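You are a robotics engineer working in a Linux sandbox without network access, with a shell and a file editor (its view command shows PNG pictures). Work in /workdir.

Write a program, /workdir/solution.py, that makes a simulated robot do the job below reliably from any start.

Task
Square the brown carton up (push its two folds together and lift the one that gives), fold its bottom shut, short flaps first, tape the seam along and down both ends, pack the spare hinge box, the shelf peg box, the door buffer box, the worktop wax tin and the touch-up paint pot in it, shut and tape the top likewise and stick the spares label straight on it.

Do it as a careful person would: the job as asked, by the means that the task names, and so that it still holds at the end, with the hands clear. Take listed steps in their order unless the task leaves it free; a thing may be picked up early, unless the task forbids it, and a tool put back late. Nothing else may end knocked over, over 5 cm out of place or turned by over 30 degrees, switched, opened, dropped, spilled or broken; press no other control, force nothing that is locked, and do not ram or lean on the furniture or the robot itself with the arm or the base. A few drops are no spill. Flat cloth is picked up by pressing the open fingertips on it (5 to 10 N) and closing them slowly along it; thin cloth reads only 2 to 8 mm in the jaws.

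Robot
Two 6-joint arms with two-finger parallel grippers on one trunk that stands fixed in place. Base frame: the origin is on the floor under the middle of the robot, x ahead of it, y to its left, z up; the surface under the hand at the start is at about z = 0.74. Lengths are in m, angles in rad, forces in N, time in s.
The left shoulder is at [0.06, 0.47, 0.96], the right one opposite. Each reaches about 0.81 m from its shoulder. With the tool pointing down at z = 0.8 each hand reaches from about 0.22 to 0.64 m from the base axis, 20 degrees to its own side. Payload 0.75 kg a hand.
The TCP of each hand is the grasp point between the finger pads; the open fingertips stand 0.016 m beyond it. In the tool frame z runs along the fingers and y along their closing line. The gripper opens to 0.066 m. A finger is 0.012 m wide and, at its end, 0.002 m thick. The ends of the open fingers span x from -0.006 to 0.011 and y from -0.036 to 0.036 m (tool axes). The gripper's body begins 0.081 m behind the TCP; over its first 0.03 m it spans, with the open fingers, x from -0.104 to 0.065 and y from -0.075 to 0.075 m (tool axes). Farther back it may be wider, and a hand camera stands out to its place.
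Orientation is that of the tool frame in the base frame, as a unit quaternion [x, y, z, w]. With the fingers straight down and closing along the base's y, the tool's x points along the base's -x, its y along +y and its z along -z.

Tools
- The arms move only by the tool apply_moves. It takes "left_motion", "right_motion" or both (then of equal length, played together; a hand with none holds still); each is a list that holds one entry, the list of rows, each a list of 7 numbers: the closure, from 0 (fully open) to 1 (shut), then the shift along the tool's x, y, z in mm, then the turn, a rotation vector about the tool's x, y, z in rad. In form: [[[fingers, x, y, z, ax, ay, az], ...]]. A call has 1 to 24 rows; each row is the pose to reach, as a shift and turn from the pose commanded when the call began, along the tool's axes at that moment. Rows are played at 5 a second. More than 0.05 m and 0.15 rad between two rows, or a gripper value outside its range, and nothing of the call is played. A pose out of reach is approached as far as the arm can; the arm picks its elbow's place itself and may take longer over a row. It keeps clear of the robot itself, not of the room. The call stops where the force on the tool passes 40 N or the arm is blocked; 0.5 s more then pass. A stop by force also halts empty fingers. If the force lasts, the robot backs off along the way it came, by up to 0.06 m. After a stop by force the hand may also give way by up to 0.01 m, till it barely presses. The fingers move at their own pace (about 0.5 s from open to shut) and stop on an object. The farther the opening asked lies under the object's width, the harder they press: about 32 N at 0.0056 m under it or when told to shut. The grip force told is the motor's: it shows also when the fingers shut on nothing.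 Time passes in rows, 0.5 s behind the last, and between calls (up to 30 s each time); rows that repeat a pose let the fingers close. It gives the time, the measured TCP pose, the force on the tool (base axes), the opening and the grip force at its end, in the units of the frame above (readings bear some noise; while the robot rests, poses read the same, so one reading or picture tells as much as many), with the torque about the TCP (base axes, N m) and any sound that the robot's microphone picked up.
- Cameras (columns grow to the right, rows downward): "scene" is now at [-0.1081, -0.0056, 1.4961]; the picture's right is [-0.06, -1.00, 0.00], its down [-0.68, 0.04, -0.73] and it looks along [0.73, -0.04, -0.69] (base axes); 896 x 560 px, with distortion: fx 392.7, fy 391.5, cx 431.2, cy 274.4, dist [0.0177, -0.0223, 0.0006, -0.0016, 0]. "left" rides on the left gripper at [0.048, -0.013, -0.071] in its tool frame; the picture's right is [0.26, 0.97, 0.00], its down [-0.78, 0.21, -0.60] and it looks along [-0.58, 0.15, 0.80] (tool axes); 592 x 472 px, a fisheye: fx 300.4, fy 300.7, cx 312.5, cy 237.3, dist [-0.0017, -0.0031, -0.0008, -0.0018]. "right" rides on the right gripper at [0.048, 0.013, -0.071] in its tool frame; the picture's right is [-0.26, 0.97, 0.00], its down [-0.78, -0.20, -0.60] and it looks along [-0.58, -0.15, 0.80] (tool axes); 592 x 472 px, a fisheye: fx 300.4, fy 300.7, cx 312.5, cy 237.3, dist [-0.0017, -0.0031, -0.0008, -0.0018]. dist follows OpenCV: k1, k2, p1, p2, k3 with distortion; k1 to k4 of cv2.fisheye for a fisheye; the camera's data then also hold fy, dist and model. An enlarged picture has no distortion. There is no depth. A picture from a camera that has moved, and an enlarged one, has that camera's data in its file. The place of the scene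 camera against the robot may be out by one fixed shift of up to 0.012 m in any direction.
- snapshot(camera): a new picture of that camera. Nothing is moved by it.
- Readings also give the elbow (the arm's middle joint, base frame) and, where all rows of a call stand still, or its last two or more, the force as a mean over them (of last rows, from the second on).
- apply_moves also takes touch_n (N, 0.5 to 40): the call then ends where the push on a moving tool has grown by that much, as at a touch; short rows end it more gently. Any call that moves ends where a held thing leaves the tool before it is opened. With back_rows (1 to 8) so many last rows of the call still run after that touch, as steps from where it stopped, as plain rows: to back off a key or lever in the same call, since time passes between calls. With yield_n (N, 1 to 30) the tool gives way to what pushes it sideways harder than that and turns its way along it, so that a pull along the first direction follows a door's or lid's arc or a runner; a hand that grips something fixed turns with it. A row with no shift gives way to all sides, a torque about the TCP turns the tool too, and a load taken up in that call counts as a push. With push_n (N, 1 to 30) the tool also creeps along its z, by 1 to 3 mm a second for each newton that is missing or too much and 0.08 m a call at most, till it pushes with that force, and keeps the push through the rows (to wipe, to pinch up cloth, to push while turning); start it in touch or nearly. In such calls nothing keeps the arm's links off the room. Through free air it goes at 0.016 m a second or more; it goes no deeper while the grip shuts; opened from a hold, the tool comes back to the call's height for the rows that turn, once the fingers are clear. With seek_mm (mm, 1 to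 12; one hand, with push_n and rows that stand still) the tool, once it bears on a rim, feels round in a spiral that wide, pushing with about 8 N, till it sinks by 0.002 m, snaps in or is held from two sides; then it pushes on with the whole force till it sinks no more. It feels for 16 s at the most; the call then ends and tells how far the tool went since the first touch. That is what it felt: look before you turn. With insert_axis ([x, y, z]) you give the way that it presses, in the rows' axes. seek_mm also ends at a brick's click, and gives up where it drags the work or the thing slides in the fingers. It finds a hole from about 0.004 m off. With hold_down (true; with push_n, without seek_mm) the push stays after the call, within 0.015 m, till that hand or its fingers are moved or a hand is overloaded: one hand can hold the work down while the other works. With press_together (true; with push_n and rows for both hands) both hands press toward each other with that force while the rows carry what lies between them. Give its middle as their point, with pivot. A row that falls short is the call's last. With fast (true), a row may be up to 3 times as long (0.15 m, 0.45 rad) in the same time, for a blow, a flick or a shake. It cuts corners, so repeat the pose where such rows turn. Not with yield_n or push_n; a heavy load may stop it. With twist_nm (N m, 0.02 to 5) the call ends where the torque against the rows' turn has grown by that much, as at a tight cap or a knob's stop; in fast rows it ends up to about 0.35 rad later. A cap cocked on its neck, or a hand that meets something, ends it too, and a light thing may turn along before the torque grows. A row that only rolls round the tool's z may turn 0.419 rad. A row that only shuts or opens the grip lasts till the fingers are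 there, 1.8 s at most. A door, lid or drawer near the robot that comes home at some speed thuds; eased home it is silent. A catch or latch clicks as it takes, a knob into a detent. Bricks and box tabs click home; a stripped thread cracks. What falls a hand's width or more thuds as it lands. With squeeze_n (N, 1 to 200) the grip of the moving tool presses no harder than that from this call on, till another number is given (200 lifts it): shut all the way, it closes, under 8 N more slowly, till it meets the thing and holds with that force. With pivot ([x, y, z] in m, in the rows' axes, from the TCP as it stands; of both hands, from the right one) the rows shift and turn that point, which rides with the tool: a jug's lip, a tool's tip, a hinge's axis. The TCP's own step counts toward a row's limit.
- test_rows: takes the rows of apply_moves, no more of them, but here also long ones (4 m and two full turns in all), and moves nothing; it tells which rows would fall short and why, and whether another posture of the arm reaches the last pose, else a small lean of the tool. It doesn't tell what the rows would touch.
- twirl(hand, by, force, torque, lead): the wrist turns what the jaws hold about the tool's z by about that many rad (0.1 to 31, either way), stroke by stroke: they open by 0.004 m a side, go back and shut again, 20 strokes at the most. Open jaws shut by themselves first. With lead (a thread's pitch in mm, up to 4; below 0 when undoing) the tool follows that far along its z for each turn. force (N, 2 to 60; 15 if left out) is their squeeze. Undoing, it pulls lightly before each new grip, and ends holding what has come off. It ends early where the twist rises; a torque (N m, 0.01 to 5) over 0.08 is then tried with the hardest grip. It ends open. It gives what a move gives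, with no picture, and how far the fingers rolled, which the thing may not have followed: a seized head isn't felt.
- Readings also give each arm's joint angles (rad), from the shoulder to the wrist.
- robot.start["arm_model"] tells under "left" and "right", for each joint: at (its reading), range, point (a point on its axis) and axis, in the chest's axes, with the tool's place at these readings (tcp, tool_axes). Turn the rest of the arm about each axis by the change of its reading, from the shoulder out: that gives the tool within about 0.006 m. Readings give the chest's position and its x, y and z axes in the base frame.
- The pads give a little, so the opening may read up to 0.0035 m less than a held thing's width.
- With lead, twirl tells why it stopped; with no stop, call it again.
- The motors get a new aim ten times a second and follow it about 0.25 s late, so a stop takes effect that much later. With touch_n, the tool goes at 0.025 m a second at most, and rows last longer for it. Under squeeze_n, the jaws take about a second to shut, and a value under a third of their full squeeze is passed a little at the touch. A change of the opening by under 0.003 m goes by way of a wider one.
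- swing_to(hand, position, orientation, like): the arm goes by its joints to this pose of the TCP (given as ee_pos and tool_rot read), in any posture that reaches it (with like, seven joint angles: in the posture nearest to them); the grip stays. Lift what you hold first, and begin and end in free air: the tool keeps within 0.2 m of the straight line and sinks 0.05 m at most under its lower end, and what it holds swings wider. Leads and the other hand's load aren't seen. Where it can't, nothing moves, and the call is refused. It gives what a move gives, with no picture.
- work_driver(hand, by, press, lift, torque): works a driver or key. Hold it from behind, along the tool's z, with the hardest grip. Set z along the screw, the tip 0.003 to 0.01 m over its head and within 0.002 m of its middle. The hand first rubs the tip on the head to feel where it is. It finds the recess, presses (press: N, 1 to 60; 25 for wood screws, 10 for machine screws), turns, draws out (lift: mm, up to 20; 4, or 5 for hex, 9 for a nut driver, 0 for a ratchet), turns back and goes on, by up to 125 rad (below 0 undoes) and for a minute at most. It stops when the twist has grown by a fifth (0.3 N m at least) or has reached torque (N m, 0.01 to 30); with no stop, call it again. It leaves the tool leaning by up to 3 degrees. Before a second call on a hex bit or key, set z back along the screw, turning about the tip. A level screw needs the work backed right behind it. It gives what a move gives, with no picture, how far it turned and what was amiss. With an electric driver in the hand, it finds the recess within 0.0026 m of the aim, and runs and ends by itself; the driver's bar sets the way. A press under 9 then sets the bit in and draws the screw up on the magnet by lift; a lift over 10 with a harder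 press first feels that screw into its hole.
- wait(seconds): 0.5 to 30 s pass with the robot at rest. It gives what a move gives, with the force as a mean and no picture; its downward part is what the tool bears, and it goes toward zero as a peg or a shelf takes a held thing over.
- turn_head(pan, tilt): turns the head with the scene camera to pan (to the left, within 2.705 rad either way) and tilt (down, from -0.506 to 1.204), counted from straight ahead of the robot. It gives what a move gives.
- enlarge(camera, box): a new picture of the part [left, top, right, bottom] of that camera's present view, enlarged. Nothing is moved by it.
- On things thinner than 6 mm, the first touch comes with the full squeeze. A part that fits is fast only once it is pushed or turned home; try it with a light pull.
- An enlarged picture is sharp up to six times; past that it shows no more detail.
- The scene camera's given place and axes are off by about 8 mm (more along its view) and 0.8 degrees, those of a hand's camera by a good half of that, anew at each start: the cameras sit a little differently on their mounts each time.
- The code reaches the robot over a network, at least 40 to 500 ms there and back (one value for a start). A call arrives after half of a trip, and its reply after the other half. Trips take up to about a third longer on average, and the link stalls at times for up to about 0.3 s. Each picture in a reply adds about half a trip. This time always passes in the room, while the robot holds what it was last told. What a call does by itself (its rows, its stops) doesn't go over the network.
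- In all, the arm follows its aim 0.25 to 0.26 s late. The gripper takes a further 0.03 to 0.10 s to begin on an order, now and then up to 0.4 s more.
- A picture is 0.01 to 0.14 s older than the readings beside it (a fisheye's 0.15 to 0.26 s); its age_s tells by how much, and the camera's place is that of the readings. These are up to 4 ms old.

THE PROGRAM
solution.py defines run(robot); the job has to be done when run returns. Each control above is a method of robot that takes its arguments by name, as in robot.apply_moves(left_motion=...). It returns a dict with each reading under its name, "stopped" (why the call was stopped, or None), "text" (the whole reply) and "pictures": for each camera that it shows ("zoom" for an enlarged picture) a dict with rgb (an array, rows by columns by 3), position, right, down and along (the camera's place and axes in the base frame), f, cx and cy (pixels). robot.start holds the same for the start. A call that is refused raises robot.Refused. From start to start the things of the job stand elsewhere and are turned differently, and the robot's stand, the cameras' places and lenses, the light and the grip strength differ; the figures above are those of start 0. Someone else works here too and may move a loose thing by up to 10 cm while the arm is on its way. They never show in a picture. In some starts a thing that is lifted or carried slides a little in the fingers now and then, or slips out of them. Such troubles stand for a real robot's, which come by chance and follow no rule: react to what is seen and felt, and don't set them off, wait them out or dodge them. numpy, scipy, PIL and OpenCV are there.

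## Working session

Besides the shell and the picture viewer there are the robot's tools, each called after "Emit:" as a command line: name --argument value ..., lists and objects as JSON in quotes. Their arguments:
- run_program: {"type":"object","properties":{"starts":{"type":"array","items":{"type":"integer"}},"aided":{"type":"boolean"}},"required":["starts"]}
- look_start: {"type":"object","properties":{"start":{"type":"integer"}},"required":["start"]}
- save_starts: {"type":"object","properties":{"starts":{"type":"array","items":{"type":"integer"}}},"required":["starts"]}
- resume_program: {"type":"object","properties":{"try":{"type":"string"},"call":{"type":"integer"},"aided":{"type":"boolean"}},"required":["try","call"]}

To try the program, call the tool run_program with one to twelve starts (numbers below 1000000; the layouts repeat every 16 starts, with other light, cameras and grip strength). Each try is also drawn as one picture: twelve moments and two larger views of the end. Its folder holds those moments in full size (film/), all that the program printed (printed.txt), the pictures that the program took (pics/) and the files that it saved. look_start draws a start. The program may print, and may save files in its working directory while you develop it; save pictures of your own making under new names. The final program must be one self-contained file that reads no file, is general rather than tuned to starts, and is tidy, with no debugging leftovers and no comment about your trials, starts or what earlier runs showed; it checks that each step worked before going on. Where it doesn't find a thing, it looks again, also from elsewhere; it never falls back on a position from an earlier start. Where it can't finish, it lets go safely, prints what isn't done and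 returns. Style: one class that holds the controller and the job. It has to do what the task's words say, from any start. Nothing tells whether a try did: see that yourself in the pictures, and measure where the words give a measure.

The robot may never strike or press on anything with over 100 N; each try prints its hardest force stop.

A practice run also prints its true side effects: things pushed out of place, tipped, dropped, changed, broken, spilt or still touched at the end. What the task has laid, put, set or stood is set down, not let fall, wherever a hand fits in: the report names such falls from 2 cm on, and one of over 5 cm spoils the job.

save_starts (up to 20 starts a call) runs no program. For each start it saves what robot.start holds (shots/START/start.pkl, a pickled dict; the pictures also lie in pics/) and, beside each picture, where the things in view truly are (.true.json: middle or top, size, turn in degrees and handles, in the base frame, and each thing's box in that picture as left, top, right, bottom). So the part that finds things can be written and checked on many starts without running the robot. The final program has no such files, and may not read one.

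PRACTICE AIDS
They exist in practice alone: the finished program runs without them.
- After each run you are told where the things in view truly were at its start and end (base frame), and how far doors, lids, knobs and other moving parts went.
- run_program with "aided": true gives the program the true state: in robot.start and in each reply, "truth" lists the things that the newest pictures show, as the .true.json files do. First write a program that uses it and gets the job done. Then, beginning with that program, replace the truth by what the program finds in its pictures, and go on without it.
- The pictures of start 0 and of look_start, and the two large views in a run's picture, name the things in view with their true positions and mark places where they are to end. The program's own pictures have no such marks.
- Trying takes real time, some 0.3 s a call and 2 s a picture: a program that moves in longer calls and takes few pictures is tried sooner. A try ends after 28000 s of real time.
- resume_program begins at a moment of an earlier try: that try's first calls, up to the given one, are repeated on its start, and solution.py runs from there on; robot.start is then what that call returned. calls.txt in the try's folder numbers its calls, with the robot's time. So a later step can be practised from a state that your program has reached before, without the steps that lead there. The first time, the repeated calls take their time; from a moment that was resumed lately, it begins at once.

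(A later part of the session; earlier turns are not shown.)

Emit:
run_program --starts '[80,82,84,86,87,88,89,90,92,93,94,95]'

```text
start 80: the program ran to its end; ended at 2089 s after 888 calls; force stops 0; side effects: none; picture: runs/145_start80/film.png
truly, at the start (base frame, m): brown carton middle [0.421, -0.212, 0.742], turned -76.0 degrees; spare hinge box middle [0.295, 0.156, 0.757], turned -90.0 degrees; brown carton inside top [0.378, -0.223, 0.828], turned -76.0 degrees; shelf peg box middle [0.295, 0.047, 0.753], turned -54.0 degrees; door buffer box middle [0.448, 0.244, 0.755], turned 159.0 degrees; worktop wax tin middle [0.436, -0.006, 0.753], turned -93.0 degrees; touch-up paint pot middle [0.519, -0.026, 0.765], turned 159.0 degrees; spares label middle [0.45, 0.124, 0.815], turned -86.0 degrees; brown carton back wall middle [0.462, -0.377, 0.752], turned to 178.0 degrees (shut 90.0, open 0.0); brown carton left wall middle [0.413, -0.178, 0.749], turned to 2.0 degrees (shut 90.0, open 0.0); brown carton front bottom flap middle [0.33, -0.234, 0.742], turned to 0.0 degrees (shut 90.0, open 0.0); brown carton back bottom flap middle [0.371, -0.399, 0.752], turned to 0.0 degrees (shut 90.0, open 0.0); brown carton front top flap middle [0.512, -0.189, 0.742], turned to 0.0 degrees (shut 90.0, open 0.0); brown carton left bottom flap middle [0.325, -0.199, 0.749], turned to 0.0 degrees (shut 90.0, open 0.0); brown carton back top flap middle [0.553, -0.354, 0.752], turned to 0.0 degrees (shut 90.0, open 0.0); brown carton left top flap middle [0.5, -0.156, 0.749], turned to 0.0 degrees (shut 90.0, open 0.0)
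truly, at the end (base frame, m): brown carton middle [0.416, -0.044, 0.792], turned 1.0 degrees; spare hinge box middle [0.421, -0.167, 0.76], turned 91.0 degrees; brown carton inside top [0.417, -0.13, 0.748], turned 1.0 degrees; shelf peg box middle [0.423, -0.085, 0.756], turned -88.0 degrees; door buffer box middle [0.426, -0.166, 0.792], turned -89.0 degrees; worktop wax tin middle [0.425, -0.165, 0.821], turned -42.0 degrees; touch-up paint pot middle [0.421, -0.087, 0.794], turned 65.0 degrees; spares label middle [0.413, -0.083, 0.845], turned -91.0 degrees; blue tape gun middle [0.496, -0.578, 0.769], turned 10.0 degrees
truly, parts that move: brown carton back wall turns from 90 (shut) to 0 (open) degrees: 178 at the start, 45 to 178 on the way, 91.5 at the end; brown carton left wall turns from 90 (shut) to 0 (open) degrees: 2 at the start, 2 to 122.5 on the way, 88.5 at the end; brown carton front bottom flap turns from 90 (shut) to 0 (open) degrees: 0 at the start, -1.8 to 90.4 on the way, 90 at the end; brown carton back bottom flap turns from 90 (shut) to 0 (open) degrees: 0 at the start, -1.5 to 90.6 on the way, 90 at the end; brown carton front top flap turns from 90 (shut) to 0 (open) degrees: 0 at the start, -88.1 to 90.3 on the way, 90.3 at the end; brown carton left bottom flap turns from 90 (shut) to 0 (open) degrees: 0 at the start, 0 to 150.7 on the way, 89.7 at the end; brown carton back top flap turns from 90 (shut) to 0 (open) degrees: 0 at the start, -95.1 to 90.4 on the way, 90 at the end; brown carton left top flap turns from 90 (shut) to 0 (open) degrees: 0 at the start, 0 to 153.3 on the way, 90 at the end
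Drawing back, because the carton has not opened far enough.
The carton is packed, taped and labelled.

start 82: the program ran to its end; ended at 1864 s after 874 calls; force stops 0; side effects: none; picture: runs/145_start82/film.png
truly, at the start (base frame, m): brown carton middle [0.461, -0.145, 0.742], turned -110.0 degrees; spare hinge box middle [0.365, 0.274, 0.757], turned -45.0 degrees; brown carton inside top [0.419, -0.13, 0.828], turned -110.0 degrees; shelf peg box middle [0.388, 0.171, 0.753], turned -84.0 degrees; door buffer box middle [0.464, 0.251, 0.755], turned 50.0 degrees; worktop wax tin middle [0.502, 0.109, 0.753], turned 61.0 degrees; touch-up paint pot middle [0.355, 0.075, 0.765], turned -42.0 degrees; spares label middle [0.651, 0.125, 0.815], turned -62.0 degrees; brown carton left bottom flap middle [0.388, -0.082, 0.749], turned to 0.0 degrees (shut 90.0, open 0.0); brown carton front bottom flap middle [0.373, -0.113, 0.742], turned to 0.0 degrees (shut 90.0, open 0.0); brown carton back bottom flap middle [0.316, -0.273, 0.752], turned to 0.0 degrees (shut 90.0, open 0.0); brown carton left wall middle [0.473, -0.112, 0.749], turned to 2.0 degrees (shut 90.0, open 0.0); label feeder middle [0.673, 0.137, 0.777], turned -62.0 degrees; brown carton right bottom flap middle [0.308, -0.308, 0.745], turned to -0.0 degrees (shut 90.0, open 0.0); brown carton back wall middle [0.404, -0.305, 0.752], turned to 178.0 degrees (shut 90.0, open 0.0); brown carton left top flap middle [0.558, -0.142, 0.749], turned to 0.0 degrees (shut 90.0, open 0.0)
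truly, at the end (base frame, m): brown carton middle [0.418, -0.047, 0.792], turned 0.0 degrees; spare hinge box middle [0.429, -0.17, 0.76], turned 91.0 degrees; brown carton inside top [0.417, -0.133, 0.748], turned 0.0 degrees; shelf peg box middle [0.425, -0.09, 0.756], turned -90.0 degrees; door buffer box middle [0.423, -0.169, 0.792], turned -90.0 degrees; worktop wax tin middle [0.428, -0.172, 0.821], turned 121.0 degrees; touch-up paint pot middle [0.426, -0.089, 0.794], turned 94.0 degrees; spares label middle [0.416, -0.083, 0.845], turned -90.0 degrees
truly, parts that move: brown carton left bottom flap turns from 90 (shut) to 0 (open) degrees: 0 at the start, 0 to 157.4 on the way, 89.7 at the end; brown carton front bottom flap turns from 90 (shut) to 0 (open) degrees: 0 at the start, -2.2 to 90.3 on the way, 90 at the end; brown carton back bottom flap turns from 90 (shut) to 0 (open) degrees: 0 at the start, -1.5 to 90.4 on the way, 90 at the end; brown carton left wall turns from 90 (shut) to 0 (open) degrees: 2 at the start, 2 to 117.5 on the way, 88 at the end; brown carton right bottom flap turns from 90 (shut) to 0 (open) degrees: -0 at the start, -4.3 to 157.6 on the way, 89.7 at the end; brown carton back wall turns from 90 (shut) to 0 (open) degrees: 178 at the start, 45 to 178 on the way, 92 at the end; brown carton left top flap turns from 90 (shut) to 0 (open) degrees: 0 at the start, 0 to 153.2 on the way, 90.5 at the end; brown carton front top flap turns from 90 (shut) to 0 (open) degrees: 0 at the start, -91.8 to 90.3 on the way, 90.2 at the end
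Drawing back, because something has slipped out of the jaws.
Drawing back, because something has slipped out of the jaws.
The carton is packed, taped and labelled.

start 84: the program ran to its end; ended at 2160 s after 947 calls; force stops 0; side effects: none; picture: runs/145_start84/film.png
truly, at the start (base frame, m): brown carton middle [0.375, -0.298, 0.742], turned -92.0 degrees; spare hinge box middle [0.332, 0.174, 0.757], turned 71.0 degrees; brown carton inside top [0.33, -0.296, 0.828], turned -92.0 degrees; shelf peg box middle [0.492, -0.021, 0.753], turned -32.0 degrees; door buffer box middle [0.456, -0.098, 0.755], turned 170.0 degrees; worktop wax tin middle [0.304, -0.095, 0.753], turned -63.0 degrees; touch-up paint pot middle [0.566, -0.201, 0.765], turned -99.0 degrees; spares label middle [0.45, 0.137, 0.815], turned -97.0 degrees; label feeder middle [0.475, 0.134, 0.777], turned -97.0 degrees; brown carton back wall middle [0.369, -0.468, 0.752], turned to 178.0 degrees (shut 90.0, open 0.0); brown carton back top flap middle [0.463, -0.471, 0.752], turned to 0.0 degrees (shut 90.0, open 0.0); brown carton left wall middle [0.376, -0.263, 0.749], turned to 2.0 degrees (shut 90.0, open 0.0); brown carton front top flap middle [0.469, -0.301, 0.742], turned to 0.0 degrees (shut 90.0, open 0.0); brown carton back bottom flap middle [0.275, -0.464, 0.752], turned to 0.0 degrees (shut 90.0, open 0.0); brown carton left top flap middle [0.466, -0.266, 0.749], turned to 0.0 degrees (shut 90.0, open 0.0); brown carton front bottom flap middle [0.281, -0.295, 0.742], turned to 0.0 degrees (shut 90.0, open 0.0)
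truly, at the end (base frame, m): brown carton middle [0.417, -0.052, 0.792], turned 0.0 degrees; spare hinge box middle [0.419, -0.174, 0.76], turned -89.0 degrees; brown carton inside top [0.416, -0.139, 0.748], turned 0.0 degrees; shelf peg box middle [0.421, -0.09, 0.756], turned -89.0 degrees; door buffer box middle [0.425, -0.173, 0.792], turned 91.0 degrees; worktop wax tin middle [0.426, -0.169, 0.821], turned -25.0 degrees; spares label middle [0.412, -0.092, 0.845], turned -92.0 degrees; blue tape gun middle [0.453, -0.702, 0.769], turned 24.0 degrees
truly, parts that move: brown carton back wall turns from 90 (shut) to 0 (open) degrees: 178 at the start, 45 to 178 on the way, 91.5 at the end; brown carton back top flap turns from 90 (shut) to 0 (open) degrees: 0 at the start, -93.9 to 90.3 on the way, 90 at the end; brown carton left wall turns from 90 (shut) to 0 (open) degrees: 2 at the start, 2 to 116 on the way, 88.5 at the end; brown carton front top flap turns from 90 (shut) to 0 (open) degrees: 0 at the start, -86.2 to 90.3 on the way, 90.2 at the end; brown carton back bottom flap turns from 90 (shut) to 0 (open) degrees: 0 at the start, -3 to 90.4 on the way, 90 at the end; brown carton left top flap turns from 90 (shut) to 0 (open) degrees: 0 at the start, 0 to 153.2 on the way, 90 at the end; brown carton front bottom flap turns from 90 (shut) to 0 (open) degrees: 0 at the start, -2.7 to 90.3 on the way, 90 at the end; brown carton left bottom flap turns from 90 (shut) to 0 (open) degrees: 0 at the start, 0 to 149.7 on the way, 89.7 at the end
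Drawing back, because the touch-up paint pot has moved.
Once more, because something has slipped out of the jaws.
Drawing back, because something has slipped out of the jaws.
Drawing back, because something has slipped out of the jaws.
Drawing back, because something has slipped out of the jaws.
The carton is packed, taped and labelled.

start 86: the program ran to its end; ended at 2141 s after 916 calls; force stops 0; side effects: none; picture: runs/145_start86/film.png
truly, at the start (base frame, m): brown carton middle [0.442, -0.226, 0.742], turned -93.0 degrees; spare hinge box middle [0.363, 0.226, 0.757], turned 123.0 degrees; brown carton inside top [0.397, -0.223, 0.828], turned -93.0 degrees; shelf peg box middle [0.307, 0.021, 0.753], turned -107.0 degrees; door buffer box middle [0.397, 0.044, 0.755], turned 78.0 degrees; worktop wax tin middle [0.448, -0.051, 0.753], turned 4.0 degrees; touch-up paint pot middle [0.54, -0.052, 0.765], turned 63.0 degrees; spares label middle [0.533, 0.126, 0.815], turned -86.0 degrees; brown carton back wall middle [0.432, -0.396, 0.752], turned to 178.0 degrees (shut 90.0, open 0.0); brown carton back bottom flap middle [0.338, -0.39, 0.752], turned to 0.0 degrees (shut 90.0, open 0.0); brown carton left wall middle [0.444, -0.191, 0.749], turned to 2.0 degrees (shut 90.0, open 0.0); brown carton front bottom flap middle [0.348, -0.221, 0.742], turned to 0.0 degrees (shut 90.0, open 0.0); brown carton left bottom flap middle [0.354, -0.186, 0.749], turned to 0.0 degrees (shut 90.0, open 0.0); brown carton right bottom flap middle [0.34, -0.425, 0.745], turned to -0.0 degrees (shut 90.0, open 0.0); brown carton back top flap middle [0.526, -0.401, 0.752], turned to 0.0 degrees (shut 90.0, open 0.0); brown carton front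 top flap middle [0.535, -0.231, 0.742], turned to 0.0 degrees (shut 90.0, open 0.0)
truly, at the end (base frame, m): brown carton middle [0.428, -0.044, 0.792], turned 0.0 degrees; spare hinge box middle [0.434, -0.156, 0.76], turned 88.0 degrees; brown carton inside top [0.428, -0.131, 0.748], turned 0.0 degrees; shelf peg box middle [0.433, -0.084, 0.756], turned 90.0 degrees; door buffer box middle [0.44, -0.163, 0.792], turned -90.0 degrees; worktop wax tin middle [0.442, -0.154, 0.821], turned 100.0 degrees; touch-up paint pot middle [0.44, -0.073, 0.794], turned 125.0 degrees; spares label middle [0.419, -0.082, 0.845], turned -91.0 degrees
truly, parts that move: brown carton back wall turns from 90 (shut) to 0 (open) degrees: 178 at the start, 45 to 178 on the way, 91.4 at the end; brown carton back bottom flap turns from 90 (shut) to 0 (open) degrees: 0 at the start, -1.4 to 90.4 on the way, 90 at the end; brown carton left wall turns from 90 (shut) to 0 (open) degrees: 2 at the start, 2 to 120.4 on the way, 88.6 at the end; brown carton front bottom flap turns from 90 (shut) to 0 (open) degrees: 0 at the start, -3.5 to 90.5 on the way, 90 at the end; brown carton left bottom flap turns from 90 (shut) to 0 (open) degrees: 0 at the start, 0 to 163.5 on the way, 92.6 at the end; brown carton right bottom flap turns from 90 (shut) to 0 (open) degrees: -0 at the start, -5.1 to 154.9 on the way, 89.7 at the end; brown carton back top flap turns from 90 (shut) to 0 (open) degrees: 0 at the start, -90 to 89.8 on the way, 89.5 at the end; brown carton front top flap turns from 90 (shut) to 0 (open) degrees: 0 at the start, -86.1 to 90.3 on the way, 90.2 at the end
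The carton is packed, taped and labelled.

start 87: the program ran to its end; ended at 1920 s after 929 calls; force stops 0; side effects: none; picture: runs/145_start87/film.png
truly, at the start (base frame, m): brown carton middle [0.349, -0.255, 0.742], turned -64.0 degrees; spare hinge box middle [0.328, 0.19, 0.757], turned 78.0 degrees; brown carton inside top [0.309, -0.275, 0.828], turned -64.0 degrees; shelf peg box middle [0.403, -0.034, 0.753], turned 71.0 degrees; door buffer box middle [0.358, 0.081, 0.755], turned -150.0 degrees; worktop wax tin middle [0.312, -0.047, 0.753], turned -117.0 degrees; touch-up paint pot middle [0.493, -0.078, 0.765], turned 164.0 degrees; spares label middle [0.476, 0.109, 0.815], turned -88.0 degrees; label feeder middle [0.502, 0.11, 0.777], turned -88.0 degrees; brown carton left top flap middle [0.414, -0.184, 0.749], turned to 0.0 degrees (shut 90.0, open 0.0); brown carton left wall middle [0.333, -0.224, 0.749], turned to 2.0 degrees (shut 90.0, open 0.0); brown carton front top flap middle [0.433, -0.214, 0.742], turned to 0.0 degrees (shut 90.0, open 0.0); brown carton back wall middle [0.424, -0.407, 0.752], turned to 178.0 degrees (shut 90.0, open 0.0); brown carton back bottom flap middle [0.34, -0.449, 0.752], turned to 0.0 degrees (shut 90.0, open 0.0); brown carton back top flap middle [0.508, -0.366, 0.752], turned to 0.0 degrees (shut 90.0, open 0.0); brown carton front bottom flap middle [0.264, -0.297, 0.742], turned to 0.0 degrees (shut 90.0, open 0.0)
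truly, at the end (base frame, m): brown carton middle [0.413, -0.046, 0.792], turned 1.0 degrees; spare hinge box middle [0.418, -0.172, 0.76], turned 91.0 degrees; brown carton inside top [0.414, -0.133, 0.748], turned 1.0 degrees; shelf peg box middle [0.422, -0.1, 0.756], turned 89.0 degrees; door buffer box middle [0.424, -0.168, 0.792], turned 91.0 degrees; worktop wax tin middle [0.421, -0.168, 0.821], turned -33.0 degrees; touch-up paint pot middle [0.423, -0.088, 0.794], turned 26.0 degrees; spares label middle [0.413, -0.087, 0.845], turned -91.0 degrees; blue tape gun middle [0.375, -0.646, 0.769], turned -5.0 degrees
truly, parts that move: brown carton left top flap turns from 90 (shut) to 0 (open) degrees: 0 at the start, 0 to 154.4 on the way, 90 at the end; brown carton left wall turns from 90 (shut) to 0 (open) degrees: 2 at the start, 2 to 120.5 on the way, 87.7 at the end; brown carton front top flap turns from 90 (shut) to 0 (open) degrees: 0 at the start, -90.3 to 90.3 on the way, 90.2 at the end; brown carton back wall turns from 90 (shut) to 0 (open) degrees: 178 at the start, 45 to 178 on the way, 92.3 at the end; brown carton back bottom flap turns from 90 (shut) to 0 (open) degrees: 0 at the start, -1.2 to 90.4 on the way, 90 at the end; brown carton back top flap turns from 90 (shut) to 0 (open) degrees: 0 at the start, -94.2 to 90.3 on the way, 90 at the end; brown carton front bottom flap turns from 90 (shut) to 0 (open) degrees: 0 at the start, -2.2 to 90.4 on the way, 90 at the end; brown carton left bottom flap turns from 90 (shut) to 0 (open) degrees: 0 at the start, 0 to 159.6 on the way, 89.7 at the end
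Fetching the tape gun, because a move fell short: out of reach.
The carton is packed, taped and labelled.

start 88: the program ran to its end; ended at 1477 s after 657 calls; force stops 0; side effects: shelf peg box was let fall 4 cm into its place; picture: runs/145_start88/film.png
truly, at the start (base frame, m): brown carton middle [0.452, -0.188, 0.742], turned -70.0 degrees; spare hinge box middle [0.595, 0.028, 0.757], turned 46.0 degrees; brown carton inside top [0.41, -0.203, 0.828], turned -70.0 degrees; shelf peg box middle [0.373, 0.063, 0.753], turned -64.0 degrees; door buffer box middle [0.381, 0.172, 0.755], turned 108.0 degrees; worktop wax tin middle [0.475, 0.045, 0.753], turned 43.0 degrees; touch-up paint pot middle [0.48, 0.178, 0.765], turned 129.0 degrees; spares label middle [0.603, 0.21, 0.815], turned -67.0 degrees; brown carton left bottom flap middle [0.355, -0.186, 0.749], turned to 0.0 degrees (shut 90.0, open 0.0); brown carton left wall middle [0.44, -0.155, 0.749], turned to 2.0 degrees (shut 90.0, open 0.0); brown carton front bottom flap middle [0.364, -0.221, 0.742], turned to 0.0 degrees (shut 90.0, open 0.0); brown carton left top flap middle [0.524, -0.124, 0.749], turned to 0.0 degrees (shut 90.0, open 0.0); brown carton front top flap middle [0.54, -0.155, 0.742], turned to 0.0 degrees (shut 90.0, open 0.0); brown carton back bottom flap middle [0.423, -0.38, 0.752], turned to 0.0 degrees (shut 90.0, open 0.0); brown carton back wall middle [0.511, -0.347, 0.752], turned to 178.0 degrees (shut 90.0, open 0.0); brown carton back top flap middle [0.599, -0.315, 0.752], turned to 0.0 degrees (shut 90.0, open 0.0)
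truly, at the end (base frame, m): brown carton middle [0.412, -0.108, 0.792], turned 8.0 degrees; spare hinge box middle [0.43, -0.224, 0.761], turned -82.0 degrees; shelf peg box middle [0.382, -0.011, 0.753], turned 180.0 degrees; door buffer box middle [0.381, 0.172, 0.755], turned 108.0 degrees; worktop wax tin middle [0.48, 0.332, 0.753], turned 31.0 degrees; touch-up paint pot middle [0.48, 0.178, 0.765], turned 129.0 degrees; spares label middle [0.603, 0.21, 0.815], turned -67.0 degrees; blue tape gun middle [0.511, -0.566, 0.769], turned 5.0 degrees
truly, parts that move: brown carton left bottom flap turns from 90 (shut) to 0 (open) degrees: 0 at the start, -1.1 to 151.2 on the way, 89.9 at the end; brown carton left wall turns from 90 (shut) to 0 (open) degrees: 2 at the start, 2 to 121.5 on the way, 88.1 at the end; brown carton front bottom flap turns from 90 (shut) to 0 (open) degrees: 0 at the start, -1.4 to 90.4 on the way, 90.2 at the end; brown carton left top flap turns from 90 (shut) to 0 (open) degrees: 0 at the start, 0 to 0 on the way, -0 at the end; brown carton front top flap turns from 90 (shut) to 0 (open) degrees: 0 at the start, -89.3 to 3.4 on the way, -45.1 at the end; brown carton back bottom flap turns from 90 (shut) to 0 (open) degrees: 0 at the start, -1.5 to 90.4 on the way, 90.1 at the end; brown carton back wall turns from 90 (shut) to 0 (open) degrees: 178 at the start, 45 to 178 on the way, 91.9 at the end; brown carton back top flap turns from 90 (shut) to 0 (open) degrees: 0 at the start, -94.9 to 3.2 on the way, -48.2 at the end
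Drawing back, because something has slipped out of the jaws.
Drawing back, because the shelf peg box has moved.
Drawing back, because the left hand has no room for its work.
Drawing back, because the left hand has no room for its work.
Stopped because the left hand has no room for its work. Not done: packing the shelf peg box, packing the door buffer box, packing the worktop wax tin, packing the touch-up paint pot, shutting and taping its top, sticking the label on.

start 89: the program ran to its end; ended at 1116 s after 590 calls; force stops 4, the hardest at 46 N; side effects: none; picture: runs/145_start89/film.png
truly, at the start (base frame, m): brown carton middle [0.362, -0.182, 0.742], turned -83.0 degrees; spare hinge box middle [0.358, 0.151, 0.757], turned -171.0 degrees; brown carton inside top [0.318, -0.188, 0.828], turned -83.0 degrees; shelf peg box middle [0.379, 0.034, 0.753], turned -59.0 degrees; door buffer box middle [0.479, 0.141, 0.755], turned -150.0 degrees; worktop wax tin middle [0.483, 0.259, 0.753], turned 4.0 degrees; touch-up paint pot middle [0.503, 0.015, 0.765], turned 27.0 degrees; spares label middle [0.594, 0.17, 0.815], turned -83.0 degrees; brown carton back wall middle [0.382, -0.351, 0.752], turned to 178.0 degrees (shut 90.0, open 0.0); brown carton back top flap middle [0.475, -0.34, 0.752], turned to 0.0 degrees (shut 90.0, open 0.0); brown carton front top flap middle [0.455, -0.171, 0.742], turned to 0.0 degrees (shut 90.0, open 0.0); brown carton left wall middle [0.358, -0.147, 0.749], turned to 2.0 degrees (shut 90.0, open 0.0); brown carton left top flap middle [0.447, -0.137, 0.749], turned to 0.0 degrees (shut 90.0, open 0.0); brown carton back bottom flap middle [0.289, -0.362, 0.752], turned to 0.0 degrees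 (shut 90.0, open 0.0); brown carton front bottom flap middle [0.269, -0.193, 0.742], turned to 0.0 degrees (shut 90.0, open 0.0); brown carton left bottom flap middle [0.269, -0.158, 0.749], turned to 0.0 degrees (shut 90.0, open 0.0)
truly, at the end (base frame, m): brown carton middle [0.336, -0.072, 0.876], turned -134.0 degrees; spare hinge box middle [0.358, 0.151, 0.757], turned -171.0 degrees; brown carton inside top [0.398, -0.132, 0.921], turned -134.0 degrees; shelf peg box middle [0.318, 0.269, 0.753], turned -180.0 degrees; door buffer box middle [0.479, 0.141, 0.755], turned -150.0 degrees; worktop wax tin middle [0.483, 0.259, 0.753], turned 4.0 degrees; touch-up paint pot middle [0.596, 0.336, 0.765], turned 16.0 degrees; spares label middle [0.594, 0.17, 0.815], turned -83.0 degrees
truly, parts that move: brown carton back wall turns from 90 (shut) to 0 (open) degrees: 178 at the start, 45 to 178 on the way, 92.3 at the end; brown carton back top flap turns from 90 (shut) to 0 (open) degrees: 0 at the start, -2.3 to 1.4 on the way, -0.2 at the end; brown carton front top flap turns from 90 (shut) to 0 (open) degrees: 0 at the start, -0.6 to 2.8 on the way, 2.2 at the end; brown carton left wall turns from 90 (shut) to 0 (open) degrees: 2 at the start, 2 to 120.4 on the way, 87.7 at the end; brown carton left top flap turns from 90 (shut) to 0 (open) degrees: 0 at the start, 0 to 0 on the way, 0 at the end; brown carton back bottom flap turns from 90 (shut) to 0 (open) degrees: 0 at the start, -1.5 to 90.4 on the way, 53.4 at the end; brown carton front bottom flap turns from 90 (shut) to 0 (open) degrees: 0 at the start, -3 to 88.9 on the way, 51.8 at the end; brown carton left bottom flap turns from 90 (shut) to 0 (open) degrees: 0 at the start, 0 to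 158.5 on the way, 90.8 at the end
Drawing back, because the shelf peg box has moved.
Once more, because something has slipped out of the jaws.
Drawing back, because the tape does not catch.
Once more, because a move fell short: stopped in row 20 (right hand): the force on the tool passed its limit at 40 N (the readings are from after the stop); the commanded pose is now the measured one.
Once more, because something has slipped out of the jaws.
Drawing back, because the right hand has no room for its work.
Once more, because the right hand has no room for its work.
Once more, because the right hand has no room for its work.
Drawing back, because the right hand has no room for its work.
Stopped because the right hand has no room for its work. Not done: shutting and taping its bottom, standing it upright, packing the spare hinge box, packing the shelf peg box, packing the door buffer box, packing the worktop wax tin, packing the touch-up paint pot, shutting and taping its top, sticking the label on.

start 90: the program ran to its end; ended at 1939 s after 870 calls; force stops 0; side effects: none; picture: runs/145_start90/film.png
truly, at the start (base frame, m): spare hinge box middle [0.348, 0.111, 0.757], turned 39.0 degrees; brown carton inside top [0.395, -0.115, 0.828], turned -98.0 degrees; shelf peg box middle [0.356, 0.311, 0.753], turned -33.0 degrees; door buffer box middle [0.589, 0.234, 0.755], turned 118.0 degrees; worktop wax tin middle [0.456, 0.176, 0.753], turned -71.0 degrees; touch-up paint pot middle [0.449, 0.076, 0.765], turned 113.0 degrees; spares label middle [0.654, 0.1, 0.815], turned -112.0 degrees; brown carton front bottom flap middle [0.346, -0.108, 0.742], turned to 0.0 degrees (shut 90.0, open 0.0); brown carton left bottom flap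 middle [0.355, -0.074, 0.749], turned to 0.0 degrees (shut 90.0, open 0.0); brown carton left wall middle [0.444, -0.086, 0.749], turned to 2.0 degrees (shut 90.0, open 0.0); brown carton back wall middle [0.415, -0.289, 0.752], turned to 178.0 degrees (shut 90.0, open 0.0); brown carton back bottom flap middle [0.322, -0.276, 0.752], turned to 0.0 degrees (shut 90.0, open 0.0); brown carton left top flap middle [0.533, -0.099, 0.749], turned to 0.0 degrees (shut 90.0, open 0.0); brown carton front top flap middle [0.532, -0.134, 0.742], turned to 0.0 degrees (shut 90.0, open 0.0); brown carton back top flap middle [0.508, -0.302, 0.752], turned to 0.0 degrees (shut 90.0, open 0.0); label feeder middle [0.678, 0.09, 0.777], turned -112.0 degrees
truly, at the end (base frame, m): brown carton middle [0.42, -0.041, 0.792], turned 1.0 degrees; spare hinge box middle [0.427, -0.159, 0.76], turned -89.0 degrees; brown carton inside top [0.421, -0.127, 0.748], turned 1.0 degrees; shelf peg box middle [0.423, -0.082, 0.757], turned -89.0 degrees; door buffer box middle [0.431, -0.161, 0.792], turned -89.0 degrees; worktop wax tin middle [0.43, -0.161, 0.821], turned -32.0 degrees; touch-up paint pot middle [0.427, -0.086, 0.794], turned 170.0 degrees; spares label middle [0.415, -0.078, 0.845], turned -90.0 degrees; blue tape gun middle [0.47, -0.536, 0.769], turned 19.0 degrees
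truly, parts that move: brown carton front bottom flap turns from 90 (shut) to 0 (open) degrees: 0 at the start, -2.9 to 90.5 on the way, 90 at the end; brown carton left bottom flap turns from 90 (shut) to 0 (open) degrees: 0 at the start, 0 to 157.9 on the way, 89.7 at the end; brown carton left wall turns from 90 (shut) to 0 (open) degrees: 2 at the start, 2 to 120.8 on the way, 89.1 at the end; brown carton back wall turns from 90 (shut) to 0 (open) degrees: 178 at the start, 45 to 178 on the way, 90.9 at the end; brown carton back bottom flap turns from 90 (shut) to 0 (open) degrees: 0 at the start, -1.5 to 90.6 on the way, 90 at the end; brown carton left top flap turns from 90 (shut) to 0 (open) degrees: 0 at the start, 0 to 151.4 on the way, 92.5 at the end; brown carton front top flap turns from 90 (shut) to 0 (open) degrees: 0 at the start, -86.3 to 90.5 on the way, 90.4 at the end; brown carton back top flap turns from 90 (shut) to 0 (open) degrees: 0 at the start, -92.8 to 90.6 on the way, 90.2 at the end
Drawing back, because the touch-up paint pot has moved.
Fetching the tape gun, because a move fell short: out of reach.
The carton is packed, taped and labelled.

start 92: the program ran to its end; ended at 2264 s after 1017 calls; force stops 0; side effects: none; picture: runs/145_start92/film.png
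truly, at the start (base frame, m): brown carton middle [0.355, -0.215, 0.742], turned -90.0 degrees; spare hinge box middle [0.526, -0.024, 0.757], turned 3.0 degrees; brown carton inside top [0.31, -0.215, 0.828], turned -90.0 degrees; shelf peg box middle [0.294, 0.18, 0.753], turned 22.0 degrees; door buffer box middle [0.355, -0.057, 0.755], turned -151.0 degrees; worktop wax tin middle [0.404, 0.143, 0.753], turned -2.0 degrees; touch-up paint pot middle [0.441, -0.049, 0.765], turned -13.0 degrees; spares label middle [0.48, 0.08, 0.815], turned -90.0 degrees; label feeder middle [0.506, 0.08, 0.777], turned -90.0 degrees; brown carton left wall middle [0.355, -0.18, 0.749], turned to 2.0 degrees (shut 90.0, open 0.0); brown carton left bottom flap middle [0.265, -0.18, 0.749], turned to 0.0 degrees (shut 90.0, open 0.0); brown carton left top flap middle [0.445, -0.18, 0.749], turned to 0.0 degrees (shut 90.0, open 0.0); brown carton front bottom flap middle [0.261, -0.215, 0.742], turned to 0.0 degrees (shut 90.0, open 0.0); brown carton front top flap middle [0.449, -0.215, 0.742], turned to 0.0 degrees (shut 90.0, open 0.0); brown carton back wall middle [0.355, -0.385, 0.752], turned to 178.0 degrees (shut 90.0, open 0.0); brown carton back bottom flap middle [0.261, -0.385, 0.752], turned to 0.0 degrees (shut 90.0, open 0.0)
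truly, at the end (base frame, m): brown carton middle [0.422, -0.04, 0.792], turned 0.0 degrees; spare hinge box middle [0.424, -0.163, 0.76], turned -89.0 degrees; brown carton inside top [0.422, -0.127, 0.748], turned 0.0 degrees; shelf peg box middle [0.432, -0.089, 0.756], turned 89.0 degrees; door buffer box middle [0.429, -0.162, 0.792], turned 90.0 degrees; worktop wax tin middle [0.426, -0.16, 0.821], turned -112.0 degrees; touch-up paint pot middle [0.426, -0.081, 0.794], turned 78.0 degrees; spares label middle [0.417, -0.081, 0.845], turned -91.0 degrees
truly, parts that move: brown carton left wall turns from 90 (shut) to 0 (open) degrees: 2 at the start, 2 to 120.5 on the way, 89.2 at the end; brown carton left bottom flap turns from 90 (shut) to 0 (open) degrees: 0 at the start, -0.8 to 156 on the way, 89.7 at the end; brown carton left top flap turns from 90 (shut) to 0 (open) degrees: 0 at the start, 0 to 150.5 on the way, 90 at the end; brown carton front bottom flap turns from 90 (shut) to 0 (open) degrees: 0 at the start, -1.7 to 90.5 on the way, 90 at the end; brown carton front top flap turns from 90 (shut) to 0 (open) degrees: 0 at the start, -87.7 to 90.3 on the way, 90.2 at the end; brown carton back wall turns from 90 (shut) to 0 (open) degrees: 178 at the start, 45 to 178 on the way, 90.8 at the end; brown carton back bottom flap turns from 90 (shut) to 0 (open) degrees: 0 at the start, -1.5 to 90.7 on the way, 90 at the end; brown carton back top flap turns from 90 (shut) to 0 (open) degrees: 0 at the start, -95.1 to 90.3 on the way, 90 at the end
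Drawing back, because the right hand has no room for its work.
Drawing back, because the right hand has no room for its work.
Drawing back, because the right hand has no room for its work.
Drawing back, because the right hand has no room for its work.
Once more, because the tape gun is not to be seen in the hand.
Drawing back, because the shelf peg box has moved.
Drawing back, because something has slipped out of the jaws.
Fetching the tape gun, because something has slipped out of the jaws.
Drawing back, because a move fell short: out of reach.
Drawing back, because a move fell short: out of reach.
Drawing back, because a move fell short: out of reach.
Drawing back, because a move fell short: out of reach.
The carton is packed, taped and labelled.

start 93: the program ran to its end; ended at 1869 s after 873 calls; force stops 0; side effects: none; picture: runs/145_start93/film.png
truly, at the start (base frame, m): spare hinge box middle [0.392, 0.192, 0.757], turned 100.0 degrees; brown carton inside top [0.445, -0.126, 0.828], turned -112.0 degrees; shelf peg box middle [0.338, 0.027, 0.753], turned -52.0 degrees; door buffer box middle [0.494, 0.179, 0.755], turned -62.0 degrees; worktop wax tin middle [0.37, 0.286, 0.753], turned -118.0 degrees; touch-up paint pot middle [0.48, 0.069, 0.765], turned -167.0 degrees; spares label middle [0.609, 0.121, 0.815], turned -94.0 degrees; brown carton left bottom flap middle [0.416, -0.076, 0.749], turned to 0.0 degrees (shut 90.0, open 0.0); brown carton front bottom flap middle [0.399, -0.107, 0.742], turned to 0.0 degrees (shut 90.0, open 0.0); brown carton back bottom flap middle [0.337, -0.265, 0.752], turned to 0.0 degrees (shut 90.0, open 0.0); label feeder middle [0.635, 0.119, 0.777], turned -94.0 degrees; brown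 carton left wall middle [0.499, -0.109, 0.749], turned to 2.0 degrees (shut 90.0, open 0.0); brown carton right bottom flap middle [0.327, -0.299, 0.745], turned to -0.0 degrees (shut 90.0, open 0.0); brown carton back wall middle [0.424, -0.3, 0.752], turned to 178.0 degrees (shut 90.0, open 0.0)
truly, at the end (base frame, m): brown carton middle [0.423, -0.044, 0.792], turned 1.0 degrees; spare hinge box middle [0.435, -0.165, 0.76], turned -88.0 degrees; brown carton inside top [0.425, -0.131, 0.748], turned 1.0 degrees; shelf peg box middle [0.429, -0.092, 0.756], turned -88.0 degrees; door buffer box middle [0.435, -0.163, 0.792], turned 92.0 degrees; worktop wax tin middle [0.433, -0.168, 0.821], turned -44.0 degrees; touch-up paint pot middle [0.432, -0.093, 0.794], turned -102.0 degrees; spares label middle [0.419, -0.084, 0.845], turned -89.0 degrees
truly, parts that move: brown carton left bottom flap turns from 90 (shut) to 0 (open) degrees: 0 at the start, -1.8 to 160.4 on the way, 89.7 at the end; brown carton front bottom flap turns from 90 (shut) to 0 (open) degrees: 0 at the start, -2.3 to 90.4 on the way, 90 at the end; brown carton back bottom flap turns from 90 (shut) to 0 (open) degrees: 0 at the start, -1.5 to 90.5 on the way, 90 at the end; brown carton left wall turns from 90 (shut) to 0 (open) degrees: 2 at the start, 2 to 114.3 on the way, 88.2 at the end; brown carton right bottom flap turns from 90 (shut) to 0 (open) degrees: -0 at the start, -4.2 to 160.1 on the way, 89.7 at the end; brown carton back wall turns from 90 (shut) to 0 (open) degrees: 178 at the start, 45 to 178 on the way, 91.8 at the end; brown carton left top flap turns from 90 (shut) to 0 (open) degrees: 0 at the start, 0 to 153.2 on the way, 90 at the end; brown carton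 front top flap turns from 90 (shut) to 0 (open) degrees: 0 at the start, -86.4 to 90.3 on the way, 90.2 at the end
Fetching the tape gun, because a move fell short: out of reach.
The carton is packed, taped and labelled.

start 94: the program ran to its end; ended at 1683 s after 840 calls; force stops 0; side effects: none; picture: runs/145_start94/film.png
truly, at the start (base frame, m): brown carton middle [0.432, -0.1, 0.742], turned -57.0 degrees; spare hinge box middle [0.45, 0.188, 0.757], turned 93.0 degrees; brown carton inside top [0.395, -0.124, 0.828], turned -57.0 degrees; shelf peg box middle [0.345, 0.161, 0.753], turned 93.0 degrees; door buffer box middle [0.292, 0.306, 0.755], turned 66.0 degrees; worktop wax tin middle [0.545, 0.106, 0.753], turned 165.0 degrees; touch-up paint pot middle [0.456, 0.302, 0.765], turned -155.0 degrees; spares label middle [0.572, 0.231, 0.815], turned -72.0 degrees; brown carton left bottom flap middle [0.338, -0.12, 0.749], turned to 0.0 degrees (shut 90.0, open 0.0); brown carton front bottom flap middle [0.354, -0.151, 0.742], turned to 0.0 degrees (shut 90.0, open 0.0); brown carton left wall middle [0.413, -0.071, 0.749], turned to 2.0 degrees (shut 90.0, open 0.0); brown carton left top flap middle [0.488, -0.021, 0.749], turned to 0.0 degrees (shut 90.0, open 0.0); brown carton front top flap middle [0.511, -0.048, 0.742], turned to 0.0 degrees (shut 90.0, open 0.0); label feeder middle [0.597, 0.239, 0.777], turned -72.0 degrees; brown carton back bottom flap middle [0.447, -0.293, 0.752], turned to 0.0 degrees (shut 90.0, open 0.0); brown carton back wall middle [0.526, -0.242, 0.752], turned to 178.0 degrees (shut 90.0, open 0.0)
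truly, at the end (base frame, m): brown carton middle [0.425, -0.041, 0.792], turned 0.0 degrees; spare hinge box middle [0.43, -0.16, 0.76], turned -89.0 degrees; brown carton inside top [0.425, -0.128, 0.748], turned 0.0 degrees; shelf peg box middle [0.428, -0.075, 0.757], turned 91.0 degrees; door buffer box middle [0.433, -0.162, 0.792], turned -90.0 degrees; worktop wax tin middle [0.432, -0.157, 0.821], turned -100.0 degrees; touch-up paint pot middle [0.428, -0.077, 0.794], turned -78.0 degrees; spares label middle [0.42, -0.078, 0.845], turned -90.0 degrees
truly, parts that move: brown carton left bottom flap turns from 90 (shut) to 0 (open) degrees: 0 at the start, -4.5 to 158.7 on the way, 89.7 at the end; brown carton front bottom flap turns from 90 (shut) to 0 (open) degrees: 0 at the start, -3.5 to 90.3 on the way, 90 at the end; brown carton left wall turns from 90 (shut) to 0 (open) degrees: 2 at the start, 2 to 119.2 on the way, 88.5 at the end; brown carton left top flap turns from 90 (shut) to 0 (open) degrees: 0 at the start, 0 to 151.1 on the way, 90 at the end; brown carton front top flap turns from 90 (shut) to 0 (open) degrees: 0 at the start, -87.1 to 90.3 on the way, 90.2 at the end; brown carton back bottom flap turns from 90 (shut) to 0 (open) degrees: 0 at the start, -1.5 to 90.4 on the way, 90 at the end; brown carton back wall turns from 90 (shut) to 0 (open) degrees: 178 at the start, 45 to 178 on the way, 91.5 at the end; brown carton back top flap turns from 90 (shut) to 0 (open) degrees: 0 at the start, -94.4 to 90.3 on the way, 89.9 at the end
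Drawing back, because the touch-up paint pot has moved.
The carton is packed, taped and labelled.

start 95: the program ran to its end; ended at 1929 s after 895 calls; force stops 0; side effects: none; picture: runs/145_start95/film.png
truly, at the start (base frame, m): brown carton middle [0.329, -0.233, 0.742], turned -85.0 degrees; spare hinge box middle [0.331, 0.068, 0.757], turned -141.0 degrees; brown carton inside top [0.285, -0.237, 0.828], turned -85.0 degrees; shelf peg box middle [0.306, 0.226, 0.753], turned -75.0 degrees; door buffer box middle [0.277, -0.035, 0.755], turned 86.0 degrees; worktop wax tin middle [0.37, -0.035, 0.753], turned 125.0 degrees; touch-up paint pot middle [0.583, -0.061, 0.765], turned 171.0 degrees; spares label middle [0.541, 0.105, 0.815], turned -82.0 degrees; brown carton back wall middle [0.345, -0.402, 0.752], turned to 178.0 degrees (shut 90.0, open 0.0); brown carton back top flap middle [0.438, -0.394, 0.752], turned to 0.0 degrees (shut 90.0, open 0.0); brown carton back bottom flap middle [0.251, -0.411, 0.752], turned to 0.0 degrees (shut 90.0, open 0.0); brown carton front top flap middle [0.423, -0.225, 0.742], turned to 0.0 degrees (shut 90.0, open 0.0); brown carton left wall middle [0.326, -0.198, 0.749], turned to 2.0 degrees (shut 90.0, open 0.0); brown carton left top flap middle [0.416, -0.19, 0.749], turned to 0.0 degrees (shut 90.0, open 0.0); brown carton front bottom flap middle [0.236, -0.241, 0.742], turned to 0.0 degrees (shut 90.0, open 0.0); brown carton left bottom flap middle [0.237, -0.206, 0.749], turned to 0.0 degrees (shut 90.0, open 0.0)
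truly, at the end (base frame, m): brown carton middle [0.419, -0.044, 0.792], turned 0.0 degrees; spares label middle [0.414, -0.082, 0.845], turned -92.0 degrees; blue tape gun middle [0.462, -0.649, 0.769], turned 27.0 degrees
truly, parts that move: brown carton back wall turns from 90 (shut) to 0 (open) degrees: 178 at the start, 45 to 178 on the way, 91.2 at the end; brown carton back top flap turns from 90 (shut) to 0 (open) degrees: 0 at the start, -93 to 90.3 on the way, 90 at the end; brown carton back bottom flap turns from 90 (shut) to 0 (open) degrees: 0 at the start, -1.4 to 90.3 on the way, 90 at the end; brown carton front top flap turns from 90 (shut) to 0 (open) degrees: 0 at the start, -86.6 to 90.3 on the way, 90.2 at the end; brown carton left wall turns from 90 (shut) to 0 (open) degrees: 2 at the start, 2 to 115 on the way, 88.8 at the end; brown carton left top flap turns from 90 (shut) to 0 (open) degrees: 0 at the start, 0 to 150.5 on the way, 90 at the end; brown carton front bottom flap turns from 90 (shut) to 0 (open) degrees: 0 at the start, -2.7 to 90.3 on the way, 90 at the end; brown carton left bottom flap turns from 90 (shut) to 0 (open) degrees: 0 at the start, 0 to 155.7 on the way, 89.7 at the end
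Drawing back, because the spare hinge box has moved.
Drawing back, because the touch-up paint pot has moved.
The carton is packed, taped and labelled.
```

```bash
cd /workdir; ls; wc -l src/*.py solution.py; cmp solution.py dev/job.py && echo same; ls runs | tail -14
```

```text
dev
pics
runs
shots
solution.py
src
src_140
src_144
start0
tmp
    86 src/00_head.py
   211 src/10_geom.py
   331 src/20_vision.py
   294 src/30_motion.py
   224 src/40_eyes.py
   138 src/50_goods.py
   289 src/60_carton.py
   215 src/70_flaps.py
   179 src/75_tape.py
   137 src/80_pack.py
   113 src/90_job.py
  2217 solution.py
  4434 total
same
144_start78
144_start79
145_start80
145_start82
145_start84
145_start86
145_start87
145_start88
145_start89
145_start90
145_start92
145_start93
145_start94
145_start95
```

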